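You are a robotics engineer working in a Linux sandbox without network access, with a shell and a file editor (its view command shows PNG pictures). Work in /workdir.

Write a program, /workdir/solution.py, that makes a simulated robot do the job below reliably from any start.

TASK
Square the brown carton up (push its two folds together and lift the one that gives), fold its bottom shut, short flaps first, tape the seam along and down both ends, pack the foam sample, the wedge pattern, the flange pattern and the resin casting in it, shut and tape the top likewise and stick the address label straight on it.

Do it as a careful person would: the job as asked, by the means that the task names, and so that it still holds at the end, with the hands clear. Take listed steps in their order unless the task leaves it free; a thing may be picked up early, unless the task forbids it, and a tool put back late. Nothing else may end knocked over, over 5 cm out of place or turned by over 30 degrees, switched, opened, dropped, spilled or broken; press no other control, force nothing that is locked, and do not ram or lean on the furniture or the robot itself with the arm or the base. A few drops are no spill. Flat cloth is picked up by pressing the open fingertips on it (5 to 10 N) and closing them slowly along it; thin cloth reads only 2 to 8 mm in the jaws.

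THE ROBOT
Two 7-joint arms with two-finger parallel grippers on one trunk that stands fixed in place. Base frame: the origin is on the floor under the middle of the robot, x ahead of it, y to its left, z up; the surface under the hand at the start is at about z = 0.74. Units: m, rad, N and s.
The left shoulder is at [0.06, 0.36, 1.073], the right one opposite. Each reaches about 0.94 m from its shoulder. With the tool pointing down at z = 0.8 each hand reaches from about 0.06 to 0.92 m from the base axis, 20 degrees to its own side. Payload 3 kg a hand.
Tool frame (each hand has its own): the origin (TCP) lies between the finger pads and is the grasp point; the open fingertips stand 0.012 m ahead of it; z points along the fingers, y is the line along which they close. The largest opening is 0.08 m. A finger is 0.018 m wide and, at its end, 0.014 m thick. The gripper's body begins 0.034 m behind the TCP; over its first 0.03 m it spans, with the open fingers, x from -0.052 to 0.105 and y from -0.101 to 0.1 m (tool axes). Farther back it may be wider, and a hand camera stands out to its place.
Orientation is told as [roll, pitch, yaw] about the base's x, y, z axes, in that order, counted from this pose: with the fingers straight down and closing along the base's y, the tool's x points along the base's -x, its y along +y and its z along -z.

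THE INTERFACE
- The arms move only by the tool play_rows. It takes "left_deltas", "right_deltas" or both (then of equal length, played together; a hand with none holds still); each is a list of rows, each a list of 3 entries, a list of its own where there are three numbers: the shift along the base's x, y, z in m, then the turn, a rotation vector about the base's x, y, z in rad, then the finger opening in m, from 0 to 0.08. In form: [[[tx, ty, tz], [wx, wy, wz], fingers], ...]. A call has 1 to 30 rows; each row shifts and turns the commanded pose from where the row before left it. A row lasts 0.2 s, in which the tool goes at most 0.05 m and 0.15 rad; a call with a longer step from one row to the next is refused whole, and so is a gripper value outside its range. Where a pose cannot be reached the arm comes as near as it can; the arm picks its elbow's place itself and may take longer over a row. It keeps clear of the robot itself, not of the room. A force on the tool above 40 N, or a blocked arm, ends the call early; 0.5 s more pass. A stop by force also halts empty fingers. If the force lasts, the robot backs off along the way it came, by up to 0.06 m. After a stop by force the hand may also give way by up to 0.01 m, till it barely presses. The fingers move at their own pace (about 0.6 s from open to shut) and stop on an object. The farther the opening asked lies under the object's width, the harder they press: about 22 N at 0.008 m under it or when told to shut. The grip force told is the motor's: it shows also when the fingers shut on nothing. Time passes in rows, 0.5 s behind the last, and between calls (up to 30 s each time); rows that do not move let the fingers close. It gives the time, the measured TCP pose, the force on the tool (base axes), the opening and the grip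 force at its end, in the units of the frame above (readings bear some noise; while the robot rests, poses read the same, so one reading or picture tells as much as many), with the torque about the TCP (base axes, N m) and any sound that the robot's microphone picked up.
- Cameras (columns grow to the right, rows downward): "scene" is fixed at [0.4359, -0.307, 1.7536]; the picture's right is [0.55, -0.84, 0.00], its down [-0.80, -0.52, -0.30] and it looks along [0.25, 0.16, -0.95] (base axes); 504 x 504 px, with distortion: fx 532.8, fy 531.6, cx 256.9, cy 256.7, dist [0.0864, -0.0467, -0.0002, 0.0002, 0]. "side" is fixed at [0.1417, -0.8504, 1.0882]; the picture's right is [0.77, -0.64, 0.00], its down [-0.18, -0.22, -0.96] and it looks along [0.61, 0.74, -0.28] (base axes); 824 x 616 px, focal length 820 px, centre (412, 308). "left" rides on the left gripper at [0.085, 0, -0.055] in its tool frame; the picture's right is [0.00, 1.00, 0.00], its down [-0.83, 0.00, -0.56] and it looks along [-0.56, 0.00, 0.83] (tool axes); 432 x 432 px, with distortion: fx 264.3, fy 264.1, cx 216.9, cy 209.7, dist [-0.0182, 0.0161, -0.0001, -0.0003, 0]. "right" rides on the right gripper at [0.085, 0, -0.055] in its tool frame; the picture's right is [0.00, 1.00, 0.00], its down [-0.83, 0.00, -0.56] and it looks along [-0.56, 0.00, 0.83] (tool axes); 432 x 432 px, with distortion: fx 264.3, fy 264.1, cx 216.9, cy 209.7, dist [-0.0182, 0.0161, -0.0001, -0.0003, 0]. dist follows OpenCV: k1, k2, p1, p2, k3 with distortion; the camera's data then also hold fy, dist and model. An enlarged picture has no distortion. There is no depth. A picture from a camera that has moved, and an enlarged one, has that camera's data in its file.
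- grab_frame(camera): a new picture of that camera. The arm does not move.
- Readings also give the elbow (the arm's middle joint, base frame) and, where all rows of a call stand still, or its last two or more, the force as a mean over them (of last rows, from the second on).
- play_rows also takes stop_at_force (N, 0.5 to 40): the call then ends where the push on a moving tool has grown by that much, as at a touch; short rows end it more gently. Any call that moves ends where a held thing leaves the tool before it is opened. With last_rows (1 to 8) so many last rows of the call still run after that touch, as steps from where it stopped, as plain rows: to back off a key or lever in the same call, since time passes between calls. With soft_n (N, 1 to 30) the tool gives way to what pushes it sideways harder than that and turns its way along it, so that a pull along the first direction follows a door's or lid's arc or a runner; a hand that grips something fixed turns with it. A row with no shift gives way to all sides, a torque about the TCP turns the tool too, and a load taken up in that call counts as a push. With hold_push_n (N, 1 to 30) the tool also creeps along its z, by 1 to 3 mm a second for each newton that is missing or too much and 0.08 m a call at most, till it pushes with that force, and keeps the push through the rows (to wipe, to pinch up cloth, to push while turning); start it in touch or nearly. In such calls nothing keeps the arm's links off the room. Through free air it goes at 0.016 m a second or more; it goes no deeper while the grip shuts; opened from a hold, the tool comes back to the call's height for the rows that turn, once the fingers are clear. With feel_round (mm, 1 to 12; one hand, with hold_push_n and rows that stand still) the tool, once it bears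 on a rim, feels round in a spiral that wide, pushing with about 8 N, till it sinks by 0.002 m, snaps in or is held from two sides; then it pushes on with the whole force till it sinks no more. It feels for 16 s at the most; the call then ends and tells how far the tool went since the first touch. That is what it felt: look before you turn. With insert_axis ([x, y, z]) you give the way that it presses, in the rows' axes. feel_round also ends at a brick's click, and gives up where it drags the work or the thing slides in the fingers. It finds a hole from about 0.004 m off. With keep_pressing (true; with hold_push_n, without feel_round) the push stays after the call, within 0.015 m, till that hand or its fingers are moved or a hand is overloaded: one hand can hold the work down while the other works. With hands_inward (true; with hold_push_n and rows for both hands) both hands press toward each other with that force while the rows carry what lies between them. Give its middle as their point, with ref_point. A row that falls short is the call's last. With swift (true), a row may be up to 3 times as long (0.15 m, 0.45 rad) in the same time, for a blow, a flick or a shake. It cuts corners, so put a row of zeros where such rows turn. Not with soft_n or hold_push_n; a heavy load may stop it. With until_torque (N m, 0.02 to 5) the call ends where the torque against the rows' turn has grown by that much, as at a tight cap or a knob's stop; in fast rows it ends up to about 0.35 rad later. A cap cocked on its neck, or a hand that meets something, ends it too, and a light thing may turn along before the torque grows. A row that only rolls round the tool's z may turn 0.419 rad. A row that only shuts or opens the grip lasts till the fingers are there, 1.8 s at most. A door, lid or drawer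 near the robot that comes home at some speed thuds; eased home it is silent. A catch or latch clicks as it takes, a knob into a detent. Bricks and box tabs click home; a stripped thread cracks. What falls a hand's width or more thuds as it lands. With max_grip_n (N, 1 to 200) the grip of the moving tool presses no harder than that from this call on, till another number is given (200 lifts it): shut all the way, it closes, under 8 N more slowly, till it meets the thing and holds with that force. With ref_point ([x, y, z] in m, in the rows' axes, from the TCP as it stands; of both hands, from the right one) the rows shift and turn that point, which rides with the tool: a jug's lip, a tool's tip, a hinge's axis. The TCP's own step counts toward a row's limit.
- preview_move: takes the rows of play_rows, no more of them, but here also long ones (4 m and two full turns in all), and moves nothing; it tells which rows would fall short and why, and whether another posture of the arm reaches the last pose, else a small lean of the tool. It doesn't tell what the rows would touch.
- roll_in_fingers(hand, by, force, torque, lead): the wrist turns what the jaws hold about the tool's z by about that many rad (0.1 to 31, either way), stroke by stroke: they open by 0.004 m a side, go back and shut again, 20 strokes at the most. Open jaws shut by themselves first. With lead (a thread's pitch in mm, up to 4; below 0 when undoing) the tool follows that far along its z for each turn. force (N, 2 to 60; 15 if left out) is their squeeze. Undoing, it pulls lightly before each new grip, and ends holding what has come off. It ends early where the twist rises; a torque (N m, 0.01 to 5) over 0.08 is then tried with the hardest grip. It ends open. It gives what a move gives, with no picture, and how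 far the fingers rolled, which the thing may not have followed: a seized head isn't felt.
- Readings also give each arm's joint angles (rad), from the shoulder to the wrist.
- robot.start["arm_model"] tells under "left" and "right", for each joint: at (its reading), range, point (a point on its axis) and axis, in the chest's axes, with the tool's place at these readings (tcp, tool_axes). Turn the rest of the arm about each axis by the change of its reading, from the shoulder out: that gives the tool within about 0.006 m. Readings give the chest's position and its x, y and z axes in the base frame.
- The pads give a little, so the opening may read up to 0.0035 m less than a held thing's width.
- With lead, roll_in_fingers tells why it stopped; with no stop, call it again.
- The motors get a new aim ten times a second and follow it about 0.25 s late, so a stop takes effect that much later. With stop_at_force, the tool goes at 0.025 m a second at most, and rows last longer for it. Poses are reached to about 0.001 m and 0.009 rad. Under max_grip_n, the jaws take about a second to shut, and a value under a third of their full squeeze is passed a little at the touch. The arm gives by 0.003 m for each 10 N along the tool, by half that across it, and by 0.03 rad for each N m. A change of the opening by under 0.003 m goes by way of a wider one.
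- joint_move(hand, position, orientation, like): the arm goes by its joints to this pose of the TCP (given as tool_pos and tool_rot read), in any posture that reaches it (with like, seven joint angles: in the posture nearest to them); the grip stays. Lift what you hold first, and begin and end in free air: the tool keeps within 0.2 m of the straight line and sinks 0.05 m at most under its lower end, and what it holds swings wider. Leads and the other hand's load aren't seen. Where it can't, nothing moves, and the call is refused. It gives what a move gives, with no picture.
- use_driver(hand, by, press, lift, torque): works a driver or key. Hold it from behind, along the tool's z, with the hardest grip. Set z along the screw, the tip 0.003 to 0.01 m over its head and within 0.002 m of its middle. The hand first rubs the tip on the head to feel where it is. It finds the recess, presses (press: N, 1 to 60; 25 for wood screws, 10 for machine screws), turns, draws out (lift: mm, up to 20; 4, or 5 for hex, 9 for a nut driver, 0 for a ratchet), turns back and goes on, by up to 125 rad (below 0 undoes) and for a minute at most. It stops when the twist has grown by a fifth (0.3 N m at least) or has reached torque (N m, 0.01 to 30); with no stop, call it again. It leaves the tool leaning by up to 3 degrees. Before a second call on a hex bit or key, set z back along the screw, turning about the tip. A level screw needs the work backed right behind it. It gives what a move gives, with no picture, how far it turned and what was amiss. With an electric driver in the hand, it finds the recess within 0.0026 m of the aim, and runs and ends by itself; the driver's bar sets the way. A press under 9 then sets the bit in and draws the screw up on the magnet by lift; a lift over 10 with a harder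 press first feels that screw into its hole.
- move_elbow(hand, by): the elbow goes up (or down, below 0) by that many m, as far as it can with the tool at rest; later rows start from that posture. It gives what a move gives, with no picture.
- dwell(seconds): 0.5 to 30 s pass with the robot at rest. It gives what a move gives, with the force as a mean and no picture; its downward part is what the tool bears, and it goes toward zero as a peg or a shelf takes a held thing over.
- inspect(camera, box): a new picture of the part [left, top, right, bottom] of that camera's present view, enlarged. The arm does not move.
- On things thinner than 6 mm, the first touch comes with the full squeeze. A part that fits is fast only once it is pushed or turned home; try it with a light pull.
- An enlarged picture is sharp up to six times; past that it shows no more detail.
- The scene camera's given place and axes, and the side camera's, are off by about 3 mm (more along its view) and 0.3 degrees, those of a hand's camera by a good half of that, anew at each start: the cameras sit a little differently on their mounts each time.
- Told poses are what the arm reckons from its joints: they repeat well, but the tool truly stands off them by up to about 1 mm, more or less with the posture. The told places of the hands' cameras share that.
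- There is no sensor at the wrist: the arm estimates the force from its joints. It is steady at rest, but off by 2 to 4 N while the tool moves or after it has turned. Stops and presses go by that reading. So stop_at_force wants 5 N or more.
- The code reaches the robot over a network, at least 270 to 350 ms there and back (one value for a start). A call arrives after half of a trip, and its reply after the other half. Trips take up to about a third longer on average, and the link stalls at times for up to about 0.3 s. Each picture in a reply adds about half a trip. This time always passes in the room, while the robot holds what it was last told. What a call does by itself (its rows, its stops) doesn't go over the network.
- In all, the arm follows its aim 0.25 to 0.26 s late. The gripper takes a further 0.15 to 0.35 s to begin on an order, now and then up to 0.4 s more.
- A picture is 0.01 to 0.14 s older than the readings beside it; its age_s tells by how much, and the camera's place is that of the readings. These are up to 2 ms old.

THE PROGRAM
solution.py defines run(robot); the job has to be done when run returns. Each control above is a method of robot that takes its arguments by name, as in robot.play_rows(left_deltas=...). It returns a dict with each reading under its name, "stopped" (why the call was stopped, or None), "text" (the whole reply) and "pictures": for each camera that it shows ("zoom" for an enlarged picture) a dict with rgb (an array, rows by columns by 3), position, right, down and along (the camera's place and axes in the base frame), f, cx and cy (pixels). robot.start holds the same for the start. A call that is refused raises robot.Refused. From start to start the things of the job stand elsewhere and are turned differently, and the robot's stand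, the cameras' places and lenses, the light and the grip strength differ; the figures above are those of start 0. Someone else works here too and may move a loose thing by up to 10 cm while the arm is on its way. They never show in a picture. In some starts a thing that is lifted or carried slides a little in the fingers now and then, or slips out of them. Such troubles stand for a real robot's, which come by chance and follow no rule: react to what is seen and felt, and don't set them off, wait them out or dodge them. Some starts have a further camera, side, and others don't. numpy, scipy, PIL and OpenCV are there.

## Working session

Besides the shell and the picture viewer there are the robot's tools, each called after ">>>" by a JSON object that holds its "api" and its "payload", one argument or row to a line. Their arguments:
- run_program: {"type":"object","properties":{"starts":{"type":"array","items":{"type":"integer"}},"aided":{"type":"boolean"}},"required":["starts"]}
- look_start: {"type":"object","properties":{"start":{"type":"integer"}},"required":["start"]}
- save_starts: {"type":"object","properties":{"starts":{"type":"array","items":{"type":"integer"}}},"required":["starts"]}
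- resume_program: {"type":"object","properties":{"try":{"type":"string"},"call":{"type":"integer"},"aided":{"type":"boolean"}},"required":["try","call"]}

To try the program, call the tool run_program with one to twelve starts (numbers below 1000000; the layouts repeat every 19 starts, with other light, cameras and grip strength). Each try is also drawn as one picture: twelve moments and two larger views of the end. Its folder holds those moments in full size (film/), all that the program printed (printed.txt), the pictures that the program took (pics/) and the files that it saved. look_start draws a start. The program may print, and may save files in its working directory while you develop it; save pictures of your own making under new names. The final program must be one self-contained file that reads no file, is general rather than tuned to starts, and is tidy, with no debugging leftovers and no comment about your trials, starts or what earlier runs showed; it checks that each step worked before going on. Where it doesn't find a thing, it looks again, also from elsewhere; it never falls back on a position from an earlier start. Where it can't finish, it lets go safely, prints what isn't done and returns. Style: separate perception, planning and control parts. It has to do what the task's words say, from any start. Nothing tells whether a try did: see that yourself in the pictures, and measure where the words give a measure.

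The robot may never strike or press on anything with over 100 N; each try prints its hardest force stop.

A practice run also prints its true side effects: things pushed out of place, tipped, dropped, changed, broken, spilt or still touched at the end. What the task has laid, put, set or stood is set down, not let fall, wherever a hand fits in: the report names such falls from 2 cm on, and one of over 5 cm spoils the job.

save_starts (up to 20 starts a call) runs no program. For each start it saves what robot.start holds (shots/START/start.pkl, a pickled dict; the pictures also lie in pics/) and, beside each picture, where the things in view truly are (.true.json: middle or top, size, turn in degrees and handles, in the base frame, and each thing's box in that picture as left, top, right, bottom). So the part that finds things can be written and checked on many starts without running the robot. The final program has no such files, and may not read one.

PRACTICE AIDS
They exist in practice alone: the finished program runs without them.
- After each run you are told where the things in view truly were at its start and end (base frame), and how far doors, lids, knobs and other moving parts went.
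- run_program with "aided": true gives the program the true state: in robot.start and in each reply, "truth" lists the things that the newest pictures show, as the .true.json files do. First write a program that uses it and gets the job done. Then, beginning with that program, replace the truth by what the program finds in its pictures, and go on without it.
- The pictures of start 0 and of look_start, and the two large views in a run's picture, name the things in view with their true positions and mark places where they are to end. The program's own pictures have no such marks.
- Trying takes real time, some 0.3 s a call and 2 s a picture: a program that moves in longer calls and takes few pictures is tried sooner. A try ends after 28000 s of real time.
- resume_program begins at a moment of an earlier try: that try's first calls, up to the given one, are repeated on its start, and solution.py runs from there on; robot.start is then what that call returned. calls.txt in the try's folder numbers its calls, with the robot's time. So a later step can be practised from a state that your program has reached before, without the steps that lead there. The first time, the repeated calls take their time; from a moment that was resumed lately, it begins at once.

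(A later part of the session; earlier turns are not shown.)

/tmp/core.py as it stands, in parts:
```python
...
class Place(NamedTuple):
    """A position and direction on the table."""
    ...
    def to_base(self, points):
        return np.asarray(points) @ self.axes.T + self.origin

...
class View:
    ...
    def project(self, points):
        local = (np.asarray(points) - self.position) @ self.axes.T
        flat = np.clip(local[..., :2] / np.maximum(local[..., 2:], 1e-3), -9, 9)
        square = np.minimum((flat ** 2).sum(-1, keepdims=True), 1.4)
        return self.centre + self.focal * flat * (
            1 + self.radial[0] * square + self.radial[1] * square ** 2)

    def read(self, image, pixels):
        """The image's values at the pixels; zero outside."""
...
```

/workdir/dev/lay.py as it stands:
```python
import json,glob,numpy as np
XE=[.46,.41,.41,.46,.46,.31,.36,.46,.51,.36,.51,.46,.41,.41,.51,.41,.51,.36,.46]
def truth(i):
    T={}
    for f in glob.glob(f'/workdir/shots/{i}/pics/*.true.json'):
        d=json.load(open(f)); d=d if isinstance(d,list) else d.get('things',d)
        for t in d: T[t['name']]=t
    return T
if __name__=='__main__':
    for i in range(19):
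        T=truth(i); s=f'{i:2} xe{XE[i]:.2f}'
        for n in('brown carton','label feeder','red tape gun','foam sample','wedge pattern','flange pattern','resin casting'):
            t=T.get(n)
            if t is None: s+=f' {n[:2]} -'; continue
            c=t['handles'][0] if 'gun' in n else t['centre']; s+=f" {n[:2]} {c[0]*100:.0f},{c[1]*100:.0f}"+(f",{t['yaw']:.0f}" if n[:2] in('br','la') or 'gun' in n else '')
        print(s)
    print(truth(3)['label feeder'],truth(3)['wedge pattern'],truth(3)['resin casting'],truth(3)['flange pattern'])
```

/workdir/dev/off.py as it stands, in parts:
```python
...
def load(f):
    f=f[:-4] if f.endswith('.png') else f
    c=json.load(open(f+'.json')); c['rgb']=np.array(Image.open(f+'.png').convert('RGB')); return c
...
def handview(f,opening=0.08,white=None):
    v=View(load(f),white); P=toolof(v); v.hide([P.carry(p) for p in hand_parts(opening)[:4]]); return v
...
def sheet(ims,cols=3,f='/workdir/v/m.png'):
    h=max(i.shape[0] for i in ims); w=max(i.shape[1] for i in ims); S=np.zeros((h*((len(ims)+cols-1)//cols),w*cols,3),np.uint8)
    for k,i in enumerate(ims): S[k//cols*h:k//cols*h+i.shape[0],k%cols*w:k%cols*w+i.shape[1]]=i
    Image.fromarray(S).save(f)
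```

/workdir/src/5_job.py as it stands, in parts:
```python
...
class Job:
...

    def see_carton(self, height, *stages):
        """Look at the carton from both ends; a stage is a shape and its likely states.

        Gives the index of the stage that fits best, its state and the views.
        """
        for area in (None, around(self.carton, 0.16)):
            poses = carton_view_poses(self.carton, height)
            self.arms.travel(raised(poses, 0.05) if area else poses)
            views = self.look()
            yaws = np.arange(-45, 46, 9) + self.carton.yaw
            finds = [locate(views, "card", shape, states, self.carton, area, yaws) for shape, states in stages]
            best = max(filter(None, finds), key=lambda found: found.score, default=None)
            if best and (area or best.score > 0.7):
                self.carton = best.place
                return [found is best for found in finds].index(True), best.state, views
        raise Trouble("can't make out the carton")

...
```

>>> {"api": "run_program", "payload": {
  "starts": [0,1,3,5,8,12],
  "aided": true
}}

```text
start 0: the program ran to its end; ended at 442 s after 164 calls; force stops 0; side effects: none; picture: runs/043_start0/film.png
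truly, at the start (base frame, m): brown carton middle [0.703, -0.266, 0.742], turned -73.0 degrees; foam sample middle [0.538, 0.03, 0.755], turned -135.0 degrees; brown carton inside top [0.663, -0.278, 0.823], turned -73.0 degrees; wedge pattern middle [0.657, 0.064, 0.753], turned 43.0 degrees; flange pattern middle [0.534, 0.188, 0.755], turned -4.0 degrees; resin casting middle [0.614, -0.091, 0.757], turned -116.0 degrees; address label middle [0.777, -0.039, 0.815], turned -73.0 degrees; brown carton left bottom flap middle [0.613, -0.262, 0.748], turned to 0.0 degrees (shut 90.0, open 0.0); brown carton front bottom flap middle [0.618, -0.292, 0.742], turned to 0.0 degrees (shut 90.0, open 0.0); brown carton back bottom flap middle [0.665, -0.445, 0.751], turned to 0.0 degrees (shut 90.0, open 0.0); brown carton right bottom flap middle [0.677, -0.472, 0.745], turned to -0.0 degrees (shut 90.0, open 0.0); brown carton left wall middle [0.694, -0.237, 0.748], turned to 2.0 degrees (shut 90.0, open 0.0); brown carton back wall middle [0.75, -0.419, 0.751], turned to 178.0 degrees (shut 90.0, open 0.0); label feeder middle [0.802, -0.031, 0.777], turned -73.0 degrees; brown carton right wall middle [0.759, -0.448, 0.745], turned to 2.0 degrees (shut 90.0, open 0.0)
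truly, at the end (base frame, m): brown carton middle [0.474, -0.094, 0.869], turned -104.0 degrees; foam sample middle [0.656, 0.241, 0.755], turned -135.0 degrees; brown carton inside top [0.553, -0.113, 0.911], turned -104.0 degrees; wedge pattern middle [0.694, 0.122, 0.753], turned 90.0 degrees; flange pattern middle [0.534, 0.188, 0.755], turned -4.0 degrees; resin casting middle [0.796, 0.121, 0.757], turned -90.0 degrees; address label middle [0.777, -0.039, 0.815], turned -73.0 degrees; brown carton left bottom flap middle [0.568, -0.046, 0.913], turned to 89.8 degrees (shut 90.0, open 0.0); brown carton right bottom flap middle [0.537, -0.185, 0.913], turned to 89.8 degrees (shut 90.0, open 0.0); brown carton front bottom flap middle [0.513, -0.104, 0.917], turned to 90.1 degrees (shut 90.0, open 0.0); brown carton back bottom flap middle [0.592, -0.127, 0.917], turned to 90.1 degrees (shut 90.0, open 0.0); brown carton left wall middle [0.579, -0.007, 0.869], turned to 88.4 degrees (shut 90.0, open 0.0); brown carton right wall middle [0.527, -0.224, 0.869], turned to 88.4 degrees (shut 90.0, open 0.0)
truly, parts that move: brown carton left bottom flap turns from 90 (shut) to 0 (open) degrees: 0 at the start, 0 to 115.6 on the way, 89.8 at the end; brown carton front bottom flap turns from 90 (shut) to 0 (open) degrees: 0 at the start, 0 to 90.1 on the way, 90.1 at the end; brown carton back bottom flap turns from 90 (shut) to 0 (open) degrees: 0 at the start, -0.6 to 90.1 on the way, 90.1 at the end; brown carton right bottom flap turns from 90 (shut) to 0 (open) degrees: -0 at the start, -0 to 117.1 on the way, 89.8 at the end; brown carton left wall turns from 90 (shut) to 0 (open) degrees: 2 at the start, 2 to 89.4 on the way, 88.4 at the end; brown carton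 back wall turns from 90 (shut) to 0 (open) degrees: 178 at the start, 90.6 to 178 on the way, 91.6 at the end; brown carton right wall turns from 90 (shut) to 0 (open) degrees: 2 at the start, 2 to 89.4 on the way, 88.4 at the end; brown carton left top flap turns from 90 (shut) to 0 (open) degrees: 0 at the start, 0 to 0 on the way, 0 at the end
Could not make room for the carton: stopped in row 8 (left hand): the held thing left the tool; the commanded pose is now the measured one
Could not tape the bottom: the tape is not on all the way
Could not tape the bottom: the tape is not on all the way
Not done: tape the bottom; turn the carton upright; open the top wide; pack the foam sample; pack the wedge pattern; pack the flange pattern; pack the resin casting; fold the top shut; tape the top; stick the label on; press the label down and check it

start 1: the program ran to its end; ended at 356 s after 131 calls; force stops 0; side effects: none; picture: runs/043_start1/film.png
truly, at the start (base frame, m): foam sample middle [0.447, 0.152, 0.755], turned 104.0 degrees; brown carton inside top [0.683, -0.1, 0.823], turned -148.0 degrees; wedge pattern middle [0.499, 0.033, 0.753], turned 44.0 degrees; flange pattern middle [0.531, 0.288, 0.755], turned 111.0 degrees; resin casting middle [0.627, 0.11, 0.757], turned -86.0 degrees; address label middle [0.755, 0.14, 0.815], turned -90.0 degrees; label feeder middle [0.781, 0.14, 0.777], turned -90.0 degrees; brown carton back top flap middle [0.617, -0.296, 0.751], turned to 0.0 degrees (shut 90.0, open 0.0); brown carton back wall middle [0.57, -0.22, 0.751], turned to 178.0 degrees (shut 90.0, open 0.0); brown carton right top flap middle [0.59, -0.308, 0.745], turned to -0.0 degrees (shut 90.0, open 0.0); brown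 carton right wall middle [0.544, -0.237, 0.745], turned to 2.0 degrees (shut 90.0, open 0.0); brown carton back bottom flap middle [0.523, -0.145, 0.751], turned to 0.0 degrees (shut 90.0, open 0.0); brown carton right bottom flap middle [0.499, -0.164, 0.745], turned to -0.0 degrees (shut 90.0, open 0.0); brown carton front top flap middle [0.753, -0.211, 0.742], turned to 0.0 degrees (shut 90.0, open 0.0); brown carton left top flap middle [0.776, -0.191, 0.748], turned to 0.0 degrees (shut 90.0, open 0.0); brown carton left wall middle [0.731, -0.119, 0.748], turned to 2.0 degrees (shut 90.0, open 0.0)
truly, at the end (base frame, m): brown carton middle [0.499, -0.143, 0.869], turned -106.0 degrees; foam sample middle [0.447, 0.152, 0.755], turned 104.0 degrees; brown carton inside top [0.577, -0.165, 0.911], turned -106.0 degrees; wedge pattern middle [0.643, 0.28, 0.753], turned 2.0 degrees; flange pattern middle [0.531, 0.288, 0.755], turned 111.0 degrees; resin casting middle [0.604, 0.159, 0.757], turned -44.0 degrees; address label middle [0.755, 0.14, 0.815], turned -90.0 degrees; red tape gun middle [0.643, -0.555, 0.769], turned 10.0 degrees; brown carton right wall middle [0.546, -0.274, 0.869], turned to 88.7 degrees (shut 90.0, open 0.0); brown carton right bottom flap middle [0.558, -0.235, 0.913], turned to 90.0 degrees (shut 90.0, open 0.0); brown carton right top flap middle [0.546, -0.274, 0.784], turned to -0.1 degrees (shut 90.0, open 0.0); brown carton left bottom flap middle [0.596, -0.098, 0.913], turned to 90.0 degrees (shut 90.0, open 0.0); brown carton front bottom flap middle [0.538, -0.154, 0.917], turned to 90.2 degrees (shut 90.0, open 0.0); brown carton left wall middle [0.608, -0.059, 0.869], turned to 88.7 degrees (shut 90.0, open 0.0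); brown carton back bottom flap middle [0.616, -0.179, 0.917], turned to 90.2 degrees (shut 90.0, open 0.0); brown carton back wall middle [0.655, -0.19, 0.869], turned to 91.3 degrees (shut 90.0, open 0.0)
truly, parts that move: brown carton back top flap turns from 90 (shut) to 0 (open) degrees: 0 at the start, 0 to 1.6 on the way, 1.4 at the end; brown carton back wall turns from 90 (shut) to 0 (open) degrees: 178 at the start, 90.5 to 178 on the way, 91.3 at the end; brown carton right top flap turns from 90 (shut) to 0 (open) degrees: -0 at the start, -0.1 to -0 on the way, -0.1 at the end; brown carton right wall turns from 90 (shut) to 0 (open) degrees: 2 at the start, 2 to 89.5 on the way, 88.7 at the end; brown carton back bottom flap turns from 90 (shut) to 0 (open) degrees: 0 at the start, -0.2 to 90.3 on the way, 90.2 at the end; brown carton right bottom flap turns from 90 (shut) to 0 (open) degrees: -0 at the start, -0 to 117.3 on the way, 90 at the end; brown carton front top flap turns from 90 (shut) to 0 (open) degrees: 0 at the start, 0 to 1.5 on the way, 0.6 at the end; brown carton left top flap turns from 90 (shut) to 0 (open) degrees: 0 at the start, 0 to 0 on the way, 0 at the end
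Could not tape the bottom: the tape is not on all the way
Could not tape the bottom: a pose is out of reach
Not done: tape the bottom; turn the carton upright; open the top wide; pack the foam sample; pack the wedge pattern; pack the flange pattern; pack the resin casting; fold the top shut; tape the top; stick the label on; press the label down and check it

start 3: the program ran to its end; ended at 408 s after 159 calls; force stops 0; side effects: none; picture: runs/043_start3/film.png
truly, at the start (base frame, m): brown carton middle [0.65, -0.22, 0.742], turned -90.0 degrees; foam sample middle [0.761, -0.072, 0.755], turned -11.0 degrees; brown carton inside top [0.608, -0.22, 0.823], turned -90.0 degrees; wedge pattern middle [0.612, 0.115, 0.753], turned -134.0 degrees; flange pattern middle [0.59, -0.012, 0.755], turned 66.0 degrees; resin casting middle [0.489, 0.086, 0.757], turned 122.0 degrees; address label middle [0.805, 0.04, 0.815], turned -90.0 degrees; brown carton back bottom flap middle [0.561, -0.38, 0.751], turned to 0.0 degrees (shut 90.0, open 0.0); brown carton right bottom flap middle [0.565, -0.41, 0.745], turned to -0.0 degrees (shut 90.0, open 0.0); brown carton back wall middle [0.65, -0.38, 0.751], turned to 178.0 degrees (shut 90.0, open 0.0); brown carton right wall middle [0.65, -0.41, 0.745], turned to 2.0 degrees (shut 90.0, open 0.0); brown carton front bottom flap middle [0.561, -0.22, 0.742], turned to 0.0 degrees (shut 90.0, open 0.0); brown carton left bottom flap middle [0.565, -0.19, 0.748], turned to 0.0 degrees (shut 90.0, open 0.0); brown carton back top flap middle [0.739, -0.38, 0.751], turned to 0.0 degrees (shut 90.0, open 0.0); brown carton right top flap middle [0.735, -0.41, 0.745], turned to -0.0 degrees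 (shut 90.0, open 0.0); brown carton left wall middle [0.65, -0.19, 0.748], turned to 2.0 degrees (shut 90.0, open 0.0)
truly, at the end (base frame, m): brown carton middle [0.48, -0.126, 0.869], turned -104.0 degrees; foam sample middle [0.815, 0.199, 0.755], turned 90.0 degrees; brown carton inside top [0.559, -0.145, 0.911], turned -104.0 degrees; wedge pattern middle [0.599, 0.16, 0.753], turned -129.0 degrees; flange pattern middle [0.715, 0.18, 0.755], turned 73.0 degrees; resin casting middle [0.515, 0.201, 0.757], turned 45.0 degrees; address label middle [0.805, 0.04, 0.815], turned -90.0 degrees; brown carton right bottom flap middle [0.543, -0.216, 0.913], turned to 90.0 degrees (shut 90.0, open 0.0); brown carton left bottom flap middle [0.574, -0.077, 0.913], turned to 90.0 degrees (shut 90.0, open 0.0); brown carton front bottom flap middle [0.519, -0.135, 0.917], turned to 90.2 degrees (shut 90.0, open 0.0); brown carton back bottom flap middle [0.598, -0.158, 0.917], turned to 90.3 degrees (shut 90.0, open 0.0); brown carton right wall middle [0.533, -0.256, 0.869], turned to 88.4 degrees (shut 90.0, open 0.0); brown carton left wall middle [0.585, -0.038, 0.869], turned to 88.4 degrees (shut 90.0, open 0.0)
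truly, parts that move: brown carton back bottom flap turns from 90 (shut) to 0 (open) degrees: 0 at the start, -1.5 to 90.3 on the way, 90.3 at the end; brown carton right bottom flap turns from 90 (shut) to 0 (open) degrees: -0 at the start, -0 to 117.8 on the way, 90 at the end; brown carton back wall turns from 90 (shut) to 0 (open) degrees: 178 at the start, 90.7 to 178 on the way, 91.6 at the end; brown carton right wall turns from 90 (shut) to 0 (open) degrees: 2 at the start, 2 to 89.3 on the way, 88.4 at the end; brown carton front bottom flap turns from 90 (shut) to 0 (open) degrees: 0 at the start, -1.5 to 90.3 on the way, 90.2 at the end; brown carton left bottom flap turns from 90 (shut) to 0 (open) degrees: 0 at the start, 0 to 115.4 on the way, 90 at the end; brown carton back top flap turns from 90 (shut) to 0 (open) degrees: 0 at the start, 0 to 1.5 on the way, 1.4 at the end; brown carton right top flap turns from 90 (shut) to 0 (open) degrees: -0 at the start, -0 to -0 on the way, -0 at the end
Could not tape the bottom: stopped in row 1 (right hand): the held thing left the tool; the commanded pose is now the measured one
Could not tape the bottom: the tape is not on all the way
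Not done: tape the bottom; turn the carton upright; open the top wide; pack the foam sample; pack the wedge pattern; pack the flange pattern; pack the resin casting; fold the top shut; tape the top; stick the label on; press the label down and check it

start 5: the program ran to its end; ended at 83 s after 34 calls; force stops 0; side effects: none; picture: runs/043_start5/film.png
truly, at the start (base frame, m): brown carton middle [0.485, -0.348, 0.742], turned -88.0 degrees; foam sample middle [0.446, -0.087, 0.755], turned 122.0 degrees; brown carton inside top [0.443, -0.35, 0.823], turned -88.0 degrees; wedge pattern middle [0.425, 0.083, 0.753], turned 77.0 degrees; flange pattern middle [0.553, 0.13, 0.755], turned -100.0 degrees; resin casting middle [0.587, -0.048, 0.757], turned 71.0 degrees; address label middle [0.675, 0.038, 0.815], turned -87.0 degrees; brown carton left wall middle [0.484, -0.318, 0.748], turned to 2.0 degrees (shut 90.0, open 0.0); brown carton left top flap middle [0.569, -0.315, 0.748], turned to 0.0 degrees (shut 90.0, open 0.0); brown carton front top flap middle [0.574, -0.345, 0.742], turned to 0.0 degrees (shut 90.0, open 0.0); brown carton back wall middle [0.491, -0.508, 0.751], turned to 178.0 degrees (shut 90.0, open 0.0); brown carton left bottom flap middle [0.399, -0.321, 0.748], turned to 0.0 degrees (shut 90.0, open 0.0); brown carton front bottom flap middle [0.397, -0.352, 0.742], turned to 0.0 degrees (shut 90.0, open 0.0); brown carton back top flap middle [0.58, -0.505, 0.751], turned to 0.0 degrees (shut 90.0, open 0.0); brown carton back bottom flap middle [0.403, -0.511, 0.751], turned to 0.0 degrees (shut 90.0, open 0.0); brown carton right wall middle [0.493, -0.538, 0.745], turned to 2.0 degrees (shut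 90.0, open 0.0)
truly, at the end (base frame, m): brown carton middle [0.485, -0.348, 0.742], turned -88.0 degrees; foam sample middle [0.423, -0.007, 0.755], turned -153.0 degrees; brown carton inside top [0.443, -0.35, 0.823], turned -88.0 degrees; wedge pattern middle [0.425, 0.083, 0.753], turned 77.0 degrees; flange pattern middle [0.553, 0.13, 0.755], turned -100.0 degrees; resin casting middle [0.661, 0.179, 0.757], turned 90.0 degrees; address label middle [0.675, 0.038, 0.815], turned -87.0 degrees; label feeder middle [0.701, 0.039, 0.777], turned -87.0 degrees
truly, parts that move: brown carton left wall turns from 90 (shut) to 0 (open) degrees: 2 at the start, 2 to 2 on the way, 2 at the end; brown carton left top flap turns from 90 (shut) to 0 (open) degrees: 0 at the start, 0 to 0 on the way, 0 at the end; brown carton front top flap turns from 90 (shut) to 0 (open) degrees: 0 at the start, 0 to 0 on the way, 0 at the end; brown carton back wall turns from 90 (shut) to 0 (open) degrees: 178 at the start, 178 to 178 on the way, 178 at the end; brown carton left bottom flap turns from 90 (shut) to 0 (open) degrees: 0 at the start, 0 to 0 on the way, 0 at the end; brown carton front bottom flap turns from 90 (shut) to 0 (open) degrees: 0 at the start, 0 to 0 on the way, 0 at the end; brown carton back top flap turns from 90 (shut) to 0 (open) degrees: 0 at the start, 0 to 0 on the way, 0 at the end; brown carton back bottom flap turns from 90 (shut) to 0 (open) degrees: 0 at the start, 0 to 0 on the way, 0 at the end
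Could not make room for the carton: stopped in row 8 (left hand): the held thing left the tool; the commanded pose is now the measured one
Could not make room for the carton: stopped in row 16 (left hand): the held thing left the tool; the commanded pose is now the measured one
Not done: make room for the carton; square the carton up; stand the carton bottom up; fold the bottom shut; tape the bottom; turn the carton upright; open the top wide; pack the foam sample; pack the wedge pattern; pack the flange pattern; pack the resin casting; fold the top shut; tape the top; stick the label on; press the label down and check it

start 8: the program ran to its end; ended at 421 s after 156 calls; force stops 0; side effects: none; picture: runs/043_start8/film.png
truly, at the start (base frame, m): brown carton middle [0.735, -0.179, 0.742], turned -102.0 degrees; foam sample middle [0.744, 0.281, 0.755], turned 26.0 degrees; brown carton inside top [0.694, -0.169, 0.823], turned -102.0 degrees; wedge pattern middle [0.736, -0.001, 0.753], turned 145.0 degrees; flange pattern middle [0.635, 0.093, 0.755], turned 73.0 degrees; resin casting middle [0.738, 0.11, 0.757], turned -134.0 degrees; address label middle [0.894, 0.089, 0.815], turned -112.0 degrees; brown carton back bottom flap middle [0.614, -0.315, 0.751], turned to 0.0 degrees (shut 90.0, open 0.0); brown carton right bottom flap middle [0.611, -0.346, 0.745], turned to -0.0 degrees (shut 90.0, open 0.0); brown carton back wall middle [0.701, -0.335, 0.751], turned to 178.0 degrees (shut 90.0, open 0.0); brown carton right wall middle [0.694, -0.364, 0.745], turned to 2.0 degrees (shut 90.0, open 0.0); brown carton front bottom flap middle [0.648, -0.159, 0.742], turned to 0.0 degrees (shut 90.0, open 0.0); brown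 carton left bottom flap middle [0.659, -0.131, 0.748], turned to 0.0 degrees (shut 90.0, open 0.0); brown carton back top flap middle [0.787, -0.354, 0.751], turned to 0.0 degrees (shut 90.0, open 0.0); brown carton left wall middle [0.742, -0.149, 0.748], turned to 2.0 degrees (shut 90.0, open 0.0); brown carton right top flap middle [0.777, -0.382, 0.745], turned to -0.0 degrees (shut 90.0, open 0.0)
truly, at the end (base frame, m): brown carton middle [0.526, -0.131, 0.869], turned -103.0 degrees; foam sample middle [0.744, 0.281, 0.755], turned 26.0 degrees; brown carton inside top [0.606, -0.149, 0.911], turned -103.0 degrees; wedge pattern middle [0.615, 0.257, 0.753], turned -171.0 degrees; flange pattern middle [0.606, 0.14, 0.755], turned 28.0 degrees; resin casting middle [0.767, 0.14, 0.757], turned 180.0 degrees; address label middle [0.894, 0.089, 0.815], turned -112.0 degrees; brown carton right bottom flap middle [0.591, -0.22, 0.913], turned to 90.0 degrees (shut 90.0, open 0.0); brown carton left bottom flap middle [0.621, -0.081, 0.913], turned to 90.0 degrees (shut 90.0, open 0.0); brown carton front bottom flap middle [0.566, -0.14, 0.917], turned to 90.3 degrees (shut 90.0, open 0.0); brown carton back bottom flap middle [0.645, -0.161, 0.917], turned to 90.2 degrees (shut 90.0, open 0.0); brown carton right wall middle [0.581, -0.26, 0.869], turned to 88.8 degrees (shut 90.0, open 0.0); brown carton left wall middle [0.631, -0.042, 0.869], turned to 88.8 degrees (shut 90.0, open 0.0)
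truly, parts that move: brown carton back bottom flap turns from 90 (shut) to 0 (open) degrees: 0 at the start, -0.5 to 90.3 on the way, 90.2 at the end; brown carton right bottom flap turns from 90 (shut) to 0 (open) degrees: -0 at the start, -0 to 118.1 on the way, 90 at the end; brown carton back wall turns from 90 (shut) to 0 (open) degrees: 178 at the start, 90.4 to 178 on the way, 91.2 at the end; brown carton right wall turns from 90 (shut) to 0 (open) degrees: 2 at the start, 2 to 89.6 on the way, 88.8 at the end; brown carton front bottom flap turns from 90 (shut) to 0 (open) degrees: 0 at the start, 0 to 90.3 on the way, 90.3 at the end; brown carton left bottom flap turns from 90 (shut) to 0 (open) degrees: 0 at the start, 0 to 114 on the way, 90 at the end; brown carton back top flap turns from 90 (shut) to 0 (open) degrees: 0 at the start, 0 to 1.9 on the way, 1.3 at the end; brown carton left wall turns from 90 (shut) to 0 (open) degrees: 2 at the start, 2 to 89.6 on the way, 88.8 at the end
Could not tape the bottom: the tape is not on all the way
Could not tape the bottom: the tape is not on all the way
Not done: tape the bottom; turn the carton upright; open the top wide; pack the foam sample; pack the wedge pattern; pack the flange pattern; pack the resin casting; fold the top shut; tape the top; stick the label on; press the label down and check it

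start 12: the program ran to its end; ended at 101 s after 43 calls; force stops 0; side effects: none; picture: runs/043_start12/film.png
truly, at the start (base frame, m): brown carton middle [0.565, -0.318, 0.742], turned 26.0 degrees; foam sample middle [0.658, -0.001, 0.755], turned 74.0 degrees; brown carton inside top [0.583, -0.356, 0.823], turned 26.0 degrees; wedge pattern middle [0.485, 0.174, 0.753], turned 133.0 degrees; flange pattern middle [0.587, 0.132, 0.755], turned 5.0 degrees; resin casting middle [0.459, 0.036, 0.757], turned -157.0 degrees; address label middle [0.777, 0.043, 0.815], turned -62.0 degrees; brown carton left wall middle [0.538, -0.331, 0.748], turned to 2.0 degrees (shut 90.0, open 0.0); brown carton left top flap middle [0.5, -0.255, 0.748], turned to 0.0 degrees (shut 90.0, open 0.0); brown carton left bottom flap middle [0.575, -0.407, 0.748], turned to 0.0 degrees (shut 90.0, open 0.0); brown carton front top flap middle [0.525, -0.238, 0.742], turned to 0.0 degrees (shut 90.0, open 0.0); label feeder middle [0.8, 0.055, 0.777], turned -62.0 degrees; brown carton front bottom flap middle [0.604, -0.397, 0.742], turned to 0.0 degrees (shut 90.0, open 0.0); brown carton back top flap middle [0.669, -0.167, 0.751], turned to 0.0 degrees (shut 90.0, open 0.0); brown carton right top flap middle [0.698, -0.158, 0.745], turned to -0.0 degrees (shut 90.0, open 0.0); brown carton back wall middle [0.708, -0.247, 0.751], turned to 178.0 degrees (shut 90.0, open 0.0)
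truly, at the end (base frame, m): brown carton middle [0.565, -0.318, 0.742], turned 26.0 degrees; foam sample middle [0.74, 0.22, 0.755], turned 90.0 degrees; brown carton inside top [0.583, -0.356, 0.823], turned 26.0 degrees; wedge pattern middle [0.485, 0.174, 0.753], turned 133.0 degrees; flange pattern middle [0.618, 0.18, 0.755], turned -43.0 degrees; resin casting middle [0.56, 0.26, 0.757], turned -134.0 degrees; address label middle [0.777, 0.043, 0.815], turned -62.0 degrees; brown carton back top flap middle [0.669, -0.167, 0.751], turned to 0.0 degrees (shut 90.0, open 0.0); brown carton right top flap middle [0.698, -0.158, 0.745], turned to -0.0 degrees (shut 90.0, open 0.0); brown carton front top flap middle [0.525, -0.238, 0.742], turned to 0.0 degrees (shut 90.0, open 0.0); brown carton back wall middle [0.708, -0.247, 0.751], turned to 178.0 degrees (shut 90.0, open 0.0); brown carton left top flap middle [0.5, -0.255, 0.748], turned to 0.0 degrees (shut 90.0, open 0.0); brown carton left wall middle [0.538, -0.331, 0.748], turned to 2.0 degrees (shut 90.0, open 0.0); brown carton back bottom flap middle [0.747, -0.327, 0.751], turned to 0.0 degrees (shut 90.0, open 0.0); label feeder middle [0.8, 0.055, 0.777], turned -62.0 degrees; brown carton right bottom flap middle [0.773, -0.31, 0.745], turned to -0.0 degrees (shut 90.0, open 0.0)
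truly, parts that move: brown carton left wall turns from 90 (shut) to 0 (open) degrees: 2 at the start, 2 to 2 on the way, 2 at the end; brown carton left top flap turns from 90 (shut) to 0 (open) degrees: 0 at the start, 0 to 0 on the way, 0 at the end; brown carton left bottom flap turns from 90 (shut) to 0 (open) degrees: 0 at the start, 0 to 0 on the way, 0 at the end; brown carton front top flap turns from 90 (shut) to 0 (open) degrees: 0 at the start, 0 to 0 on the way, 0 at the end; brown carton front bottom flap turns from 90 (shut) to 0 (open) degrees: 0 at the start, 0 to 0 on the way, 0 at the end; brown carton back top flap turns from 90 (shut) to 0 (open) degrees: 0 at the start, 0 to 0 on the way, 0 at the end; brown carton right top flap turns from 90 (shut) to 0 (open) degrees: -0 at the start, -0 to -0 on the way, -0 at the end; brown carton back wall turns from 90 (shut) to 0 (open) degrees: 178 at the start, 178 to 178 on the way, 178 at the end
Could not square the carton up: the left hand can't get into place
Could not square the carton up: the left hand can't get into place
Not done: square the carton up; stand the carton bottom up; fold the bottom shut; tape the bottom; turn the carton upright; open the top wide; pack the foam sample; pack the wedge pattern; pack the flange pattern; pack the resin casting; fold the top shut; tape the top; stick the label on; press the label down and check it
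```

```bash
cd /workdir; grep -vE "^\[[0-9 ]+\]   " runs/043_start8/log.txt | cut -c1-150 | sed -e 's/ cpu.*//' -e 's/see_carton//' | grep -v PLAN_PARK | head -60
```

```text
[0 0] STEP 0 find the things
[6 6] FIND_FLAT_CARTON 739,-179,-102.7 d3.6,0.1,-0.7 0.89
[6 6] FIND_GUN 699,-662,16.3 -
[6 6] FIND_LABEL 899,90,-21.6 d4.9,0.7,0.4
[6 6] FIND_ITEM foam 748,281,26.8 d3.8,-0.5,0.8 0.88
[6 6] FIND_ITEM wedge 740,-2,145.7 d4.2,-0.6,0.7 0.97
[6 6] FIND_ITEM flange 639,92,-1.3 d3.7,-0.6,-74.3 1.0
[6 6] FIND_ITEM resin 743,110,-133.7 d4.6,0.0,0.3 0.92
[6 6] FIND_TABLE 515,395,975
[6 6] PLAN_LAYOUT 615,-240,-92.0 610,-210,-97.0 610,-140,-106.0
[6 6] STEP 1 make room for the carton
[6 6] PLAN_DRAG 615,-240,-92.0
[8 17] FIND_ITEM resin 738,109,-133.7 d-0.4,-1.5,0.3 0.83
[15 40] FIND_ITEM flange 634,92,0.9 d-0.6,-0.8,-72.1 1.0
[22 61] FIND_ITEM wedge 731,2,145.2 d-4.6,3.5,0.2 0.64
[27 77] STEP 2 square the carton up
[30 81] SEE square_up/see_lying_carton 736,-176,-103.0 stage 0 [4.] score 0.84 d1.0,3.1,-1.0 h0 a2 None
[30 81] PLAN_DRAG 615,-240,-92.0
[38 98] SEE square_up/see_lying_carton 619,-238,-91.5 stage 0 [3.] score 0.77 d1.7,3.0,-0.5 h0 a2 None
[46 125] JM square_up/see_lying_carton//travel/reposture left 504,-83,1071 [ 0.8  0.2  0.   1.9  0.   1.  -0.2] None
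[48 125] SEE square_up/see_lying_carton 619,-234,-91.4 stage 0 [65.] score 0.75 d0.4,-1.7,-0.4 h0 a64 None
[48 125] STEP 3 stand the carton bottom up
[51 128] SEE stand_up 620,-234,-91.2 stage 1 [66.] score 0.71 d0.6,-2.0,-0.2 h0 a64 None
[56 151] JM stand_up//travel/reposture left 538,39,1180 [ 0.2 -0.   0.3  1.8  0.1  1.2 -0.6] None
[61 155] SEE stand_up 608,-138,-105.2 stage 0 [-1. -2. -1.  1.] score 0.71 d2.4,0.5,-0.2 h129 a86 [ 0. -0.  0.  0.]
[61 155] STEP 4 fold the bottom shut
[67 160] SEE fold_flaps/see_flaps 608,-138,-105.4 stage 0 [-1. -1. -1.  1.] score 0.69 d2.4,0.5,-0.4 h129 a86 [ 0. -0.  0.  0.]
[72 176] SEE fold_flaps/see_flaps 608,-135,-104.0 stage 0 [55. 45. -0.  0.] score 0.75 d2.6,0.3,-0.0 h129 a87 [60. 62.  0.  0.]
[82 207] SEE fold_flaps/see_flaps 611,-134,-104.3 stage 0 [87. 82. 40. 40.] score 0.77 d3.0,1.7,0.7 h129 a89 [88. 88. 42. 41.]
[82 207] STEP 5 tape the bottom
[85 210] SEE tape/taped/see_flaps 611,-134,-104.7 stage 0 [90. 83. 41. 86.] score 0.78 d2.1,1.6,0.3 h129 a89 [88. 88. 42. 41.]
[87 215] FIND_GUN 699,-662,16.5 d2.5,1.8,-0.5
[91 223] HANDLE_SEEN 2.2 3,1 true slip -0.1 handle at 60,-0,-0
[95 235] HANDLE_SEEN 0.6 5,1 true slip 0.4 handle at 60,0,-0
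[96 235] GUN_SEEN [-0.761 -0.006  0.002 -0.   ]
[107 290] HANDLE_SEEN -0.8 7,1 true slip 0.6 handle at 60,0,-0
[113 302] SEE tape/taped/see_flaps 609,-143,-103.8 stage 0 [81. 82. 81. 82.] score 0.76 d1.9,-0.5,0.2 h129 a89 [90. 90. 90. 90.]
[113 302] TAPE_COVER [1. 0. 0.]
[113 302] TROUBLE the tape is not on all the way
[122 316] SEE tape/taped/see_flaps 609,-143,-103.8 stage 0 [79. 82. 81. 82.] score 0.76 d2.0,-0.7,0.2 h129 a89 [90. 90. 90. 90.]
[122 316] TAPE_COVER [1. 0. 0.]
[124 322] FIND_GUN 701,-662,16.9 d1.9,2.1,-0.1
[128 330] HANDLE_SEEN 2.2 4,1 true slip -0.3 handle at 62,0,1
[132 341] HANDLE_SEEN 2.3 25,1 true slip 0.5 handle at 63,-0,23
[133 341] GUN_SEEN [-0.981 -0.009  0.025 -0.003]
[144 396] HANDLE_SEEN -3.1 28,1 true slip 5.8 handle at 63,-0,19
[150 408] SEE tape/taped/see_flaps 608,-151,-102.5 stage 0 [81. 83. 81. 83.] score 0.76 d2.4,0.0,0.5 h129 a89 [90. 90. 90. 90.]
[150 408] TAPE_COVER [1. 0. 0.]
[150 408] TROUBLE the tape is not on all the way
[156 421] END fo -452,38,15 y129 t0 | we -400,-82,13 y-68 t0 | fl -284,-65,15 y131 t0 | re -320,92,17 y-77 t0
```

```bash
cd /workdir && for s in 0 5; do grep -B3 -m2 TROUBLE runs/043_start$s/log.txt | cut -c1-170 | head -8; done; grep -B4 -m1 TROUBLE runs/043_start12/log.txt | cut -c1-250;  grep -B3 "TROUBLE" runs/043_start3/log.txt | head -4| cut -c1-200; grep -B2 "TROUBLE a pose" runs/043_start1/log.txt | cut -c1-330
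```

```text
[22 59] FIND_ITEM resin 613,-90,63.4 d-1.3,0.7,-0.6 0.85 cpu0.0
[23 64]   make_room/park/pick 11  l613,-90,773 F-0,-0,0 w36 q0.5,0.9,0.3,1.5,-0.3,0.8,-1.2
[24 66]   make_room/park/pick 8  l613,-90,922 F-1,1,1 w0 q0.4,0.7,0.3,1.5,-0.3,1.0,-1.2 STOP stopped in row 8 (left hand): the held thing left the tool; the commanded pos
[24 66] TROUBLE stopped in row 8 (left hand): the held thing left the tool; the commanded pose is now the measured one
--
[119 325] JM tape/taped/see_flaps/see_carton/travel/reposture left 478,67,1180 [ 0.6 -0.2  0.   2.1  0.1  1.2 -0.6] None
[121 325] SEE tape/taped/see_flaps 554,-113,-104.1 stage 0 [83. 82. 85. 87.] score 0.92 d-0.1,0.4,-0.1 h129 a88 [90. 90. 90. 90.] cpu0.1
[121 325] TAPE_COVER [1. 0. 0.] cpu0.0
[15 40] FIND_ITEM foam 446,-86,122.0 d0.4,0.5,-0.0 0.65 cpu0.0
[16 44]   make_room/park/pick 11  l447,-86,768 F0,-1,0 w44 q0.5,0.7,0.3,2.0,-0.4,0.5,-3.0
[17 47]   make_room/park/pick 8  l446,-86,979 F-1,1,1 w0 q0.3,0.3,0.6,2.0,-0.2,0.9,-3.2 STOP stopped in row 8 (left hand): the held thing left the tool; the commanded pos
[17 47] TROUBLE stopped in row 8 (left hand): the held thing left the tool; the commanded pose is now the measured one
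--
[26 66]   make_room/park/pick 11  l450,-86,769 F0,-1,-0 w44 q0.5,0.7,0.4,2.0,-0.5,0.5,-3.0
[27 68]   make_room/park/pick 8  l449,-86,989 F2,1,2 w44 q0.3,0.3,0.6,2.0,-0.2,0.9,-3.2
[28 72]   make_room/park/put_down 30  l414,22,989 F0,-1,1 w0 q0.3,-0.1,0.5,2.4,0.0,0.8,-1.4  thud STOP stopped in row 16 (left hand): the held thing left the tool; the co
[27 79] STEP 2 square the carton up
[28 83]   square_up/see_lying_carton/see_carton/travel 22  l614,-131,1058 F1,3,2 w80 q0.7,1.0,0.2,0.5,-0.1,1.8,0.4 r710,-395,1134 F-6,1,-1 w80 q-0.1,0.3,0.1,1.5,-0.1,1.3,-1.4 SHORT left hand out of reach, approached as far as the arm can: row 11 (row
[28 83] REFUSED joint_move it found no way there; nothing moved
[28 83] SEE FAIL ('565,-318,26.0', (0.0, 2.0, None))
[28 83] TROUBLE the left hand can't get into place
[111 283] HANDLE_SEEN 1.3 2,2 true slip -0.1 handle at 61,0,0 cpu0.0
[112 286]   tape/take_gun 7  r664,-677,870 F-3,-1,-3 w0 q-0.3,0.7,-0.2,1.7,0.2,0.8,-0.8
[113 287]   tape/lay_tape 30  r663,-677,869 F-3,-1,-2 w0 q-0.3,0.7,-0.2,1.7,0.2,0.8,-0.8 STOP stopped in row 1 (right hand): the held thing left the tool; the commanded pose is now the measured one
[113 287] TROUBLE stopped in row 1 (right hand): the held thing left the tool; the commanded pose is now the measured one
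[117 322]   tape/lay_tape 24  l603,-78,933 F0,-0,11 w60 q0.5,0.6,0.0,1.7,1.1,1.0,-2.1
[118 324]   tape/lay_tape 17  r502,-421,1047 F-4,0,-7 w22 q-0.8,-0.6,0.9,2.9,-2.9,0.8,0.7 SHORT right hand out of reach, approached as far as the arm can: row 2 (row 2: joint 5 at its end (1 is at the shoulder); short by 0.008 m and 0.035 rad)
[118 324] TROUBLE a pose is out of reach
```

```bash
cd /workdir && for s in 0 1 3 8; do echo s$s; grep -E "lay_tape" runs/043_start$s/log.txt | head -12 | sed -e 's/tape\/lay_tape//' -e 's/ l[0-9][^r]*\(r[0-9]\)/ \1/' | grep -E " r[0-9]" | cut -c1-110; done; cat > /tmp/t3.py <<'E'
exec(open('/workdir/dev/off.py').read())
def pics(run,call):
    fs=sorted(glob.glob(f'/workdir/runs/{run}/pics/*.png')); return fs
print([f[-13:] for f in pics('043_start8',0)][30:42])
E
python3 /tmp/t3.py
```

```text
s0
[100 253]    30  r499,-373,1077 F2,-2,-6 w22 q0.0,-0.5,0.2,2.8,-1.9,0.9,-0.5
[101 254]    4  r488,-357,1084 F0,-1,-5 w22 q0.0,-0.6,0.1,2.9,-2.6,0.8,-0.1
[105 265]    17  r490,-344,1047 F-1,-5,-4 w22 q0.1,-0.5,0.1,3.0,-2.6,0.9,0.3  rip, rip
[106 272]    30  r544,-139,1107 F0,-2,2 w22 q0.2,-0.2,0.5,2.5,-2.0,1.0,-1.0  rip, rip
[107 274]    6  r544,-139,1107 F0,-0,2 w22 q0.2,-0.2,0.5,2.5,-2.0,1.0,-1.0
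[108 281]    29  r626,172,989 F2,-1,-7 w22 q0.6,0.9,0.5,1.5,-2.0,1.6,-2.2  rip, rip, rip
[110 294]    30  r626,170,954 F1,-0,-6 w22 q0.7,0.9,0.4,1.5,-2.0,1.5,-2.2  rip, rip
[111 301]    28  r502,-304,1159 F0,-2,-4 w22 q0.1,-0.7,0.1,2.8,-2.3,0.7,-0.5  snap
[138 360]    30  r502,-376,1078 F0,-2,-6 w22 q0.2,-0.5,0.1,2.8,-1.9,1.0,-0.5
[139 361]    4  r492,-361,1084 F-0,-2,-6 w22 q0.1,-0.6,-0.0,2.9,-2.7,0.9,-0.1
s1
[75 202]    30  r512,-422,1078 F-3,3,-7 w22 q-0.3,-0.5,0.4,2.8,-2.0,0.8,-0.4
[76 203]    4  r504,-412,1083 F-5,2,-4 w22 q-0.3,-0.5,0.3,2.9,-2.8,0.8,0.1
[80 214]    17  r506,-399,1047 F-7,-0,-8 w22 q-0.8,-0.6,0.9,2.9,-2.8,0.8,0.7  rip, rip
[81 221]    30  r566,-195,1107 F-5,2,6 w22 q-1.0,-1.2,1.3,2.4,-2.2,0.1,-0.1  rip, rip
[82 224]    6  r566,-195,1107 F-4,3,4 w22 q-1.0,-1.2,1.3,2.4,-2.2,0.1,-0.1
[83 233]    29  r658,114,988 F-4,2,-6 w22 q0.6,0.8,0.3,1.6,-2.0,1.4,-2.2  rip, rip, rip
[85 246]    30  r658,111,954 F-5,3,-8 w22 q0.7,0.8,0.3,1.6,-2.0,1.4,-2.1  rip, rip
[86 253]    28  r520,-359,1160 F-4,4,-6 w22 q0.2,-0.6,-0.1,2.8,-2.5,0.7,-0.4  snap
[113 313]    30  r514,-424,1078 F-4,3,-5 w22 q0.2,-0.4,-0.1,2.8,-2.1,0.9,-0.5
[114 315]    4  r506,-415,1084 F-6,2,-7 w22 q0.1,-0.5,-0.2,2.9,-2.8,0.9,-0.1
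s3
[113 287]    30  r663,-677,869 F-3,-1,-2 w0 q-0.3,0.7,-0.2,1.7,0.2,0.8,-0.8 STOP stopped in row 1 (right hand)
[133 326]    30  r509,-403,1078 F3,-0,-9 w22 q-0.3,-0.5,0.4,2.8,-2.0,0.7,-0.4
[134 328]    4  r500,-391,1083 F2,1,-9 w22 q-0.2,-0.6,0.3,2.9,-2.8,0.8,0.1
[138 339]    17  r502,-373,1042 F1,-2,-11 w22 q-0.6,-0.6,0.8,2.9,-2.8,0.8,0.7  rip, rip
[139 346]    30  r553,-172,1102 F1,-0,1 w24 q-0.9,-1.1,1.3,2.4,-2.1,0.2,-0.3  rip, rip
[140 348]    6  r553,-172,1102 F2,-0,-1 w24 q-0.9,-1.1,1.3,2.4,-2.1,0.2,-0.3
[141 355]    29  r630,138,987 F1,-0,-7 w22 q-1.4,-1.1,2.0,1.6,-1.0,0.7,-2.2  rip, rip, rip
[143 366]    30  r630,136,953 F0,1,-8 w22 q-1.4,-1.2,2.1,1.6,-1.0,0.7,-2.2  rip, rip
[144 374]    28  r512,-335,1155 F3,1,-10 w22 q-0.4,-0.7,0.5,2.7,-2.6,0.5,-0.0  snap
s8
[93 233]    30  r550,-396,1078 F0,-0,-2 w22 q0.1,-0.3,0.1,2.7,-2.0,0.9,-0.5
[94 235]    4  r546,-383,1084 F2,-1,-2 w22 q0.0,-0.4,-0.0,2.8,-2.8,0.9,-0.0
[98 246]    17  r548,-366,1042 F-2,-6,-2 w22 q0.1,-0.3,-0.0,2.8,-2.7,1.0,0.3  rip, rip
[99 253]    30  r600,-166,1105 F1,-1,12 w23 q0.2,-0.1,0.3,2.4,-2.1,1.0,-0.9  rip, rip
[100 255]    6  r600,-166,1105 F0,-1,11 w23 q0.2,-0.1,0.3,2.4,-2.1,1.0,-0.9
[101 262]    29  r681,142,988 F2,-1,-3 w22 q0.7,0.9,0.3,1.4,-2.0,1.4,-2.2  rip, rip, rip
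[103 274]    30  r681,140,953 F2,-2,-3 w22 q0.7,0.9,0.2,1.4,-2.0,1.4,-2.2  rip, rip
[104 280]    28  r558,-330,1153 F2,-1,-4 w22 q0.2,-0.5,-0.1,2.7,-2.5,0.7,-0.4  snap
[130 340]    30  r551,-403,1077 F3,2,-6 w22 q0.2,-0.3,-0.1,2.7,-2.1,0.9,-0.5
[131 341]    4  r548,-392,1083 F1,-1,-4 w22 q0.2,-0.4,-0.2,2.8,-2.8,0.9,-0.1
['089_right.png', '/094_left.png', '095_right.png', '/103_left.png', '104_right.png', '/106_left.png', '107_right.png', '/110_left.png', '111_right.png', '113_right.png', '115_right.png', '118_right.png']
```

```bash
cd /workdir && ls runs/043_start8/pics | grep png | tr '\n' ' ' | cut -c1-900; cat > /tmp/t3.py <<'E'
exec(open('/workdir/dev/off.py').read())
def pair(run,call):
    """the two views whose log call number is given (hook numbering counts only successful calls)"""
    fs=sorted(glob.glob(f'/workdir/runs/{run}/pics/*.png')); return fs
import sys
fs=sys.argv[2:]; ims=[]
pl=Place(*eval(sys.argv[1]))
for f in fs:
    v=handview('/workdir/runs/'+f); im=cv2.resize(load('/workdir/runs/'+f)['rgb'],None,fx=3,fy=3,interpolation=cv2.INTER_CUBIC)
    c=(v.project(pl.to_base(Z*0.14))*3).astype(int); ims.append(im[max(c[1]-270,0):c[1]+270,max(c[0]-300,0):c[0]+300])
sheet(ims,2)
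E
grep -n "" runs/043_start8/calls.txt | sed -n 110,116p
```

```text
000_left.png 000_right.png 000_scene.png 000_side.png 002_left.png 003_right.png 006_left.png 007_right.png 010_left.png 021_left.png 031_left.png 041_left.png 042_right.png 044_left.png 045_right.png 051_left.png 052_right.png 055_left.png 056_right.png 065_left.png 066_right.png 068_left.png 069_right.png 077_left.png 079_right.png 081_left.png 082_right.png 084_left.png 085_right.png 088_left.png 089_right.png 094_left.png 095_right.png 103_left.png 104_right.png 106_left.png 107_right.png 110_left.png 111_right.png 113_right.png 115_right.png 118_right.png 122_right.png 124_left.png 138_right.png 144_left.png 145_right.png 146_side.png 147_scene.png 153_left.png 154_right.png 157_right.png 159_right.png 161_right.png 166_right.png 167_left.png 180_right.png 186_left.png 187_right.png 188_side.png 189_scene.png 
110:110 297.2 s play_rows
111:111 301.8 s play_rows
112:112 302.2 s grab_frame
113:113 302.8 s grab_frame
114:114 303.4 s grab_frame
115:115 304.1 s grab_frame
116:116 305.9 s play_rows
```

```bash
cd /workdir && python3 /tmp/t3.py "0.607,-0.143,-104" 043_start8/pics/144_left.png 043_start8/pics/145_right.png 043_start8/pics/186_left.png 043_start8/pics/187_right.png
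```

```text
(no output)
```

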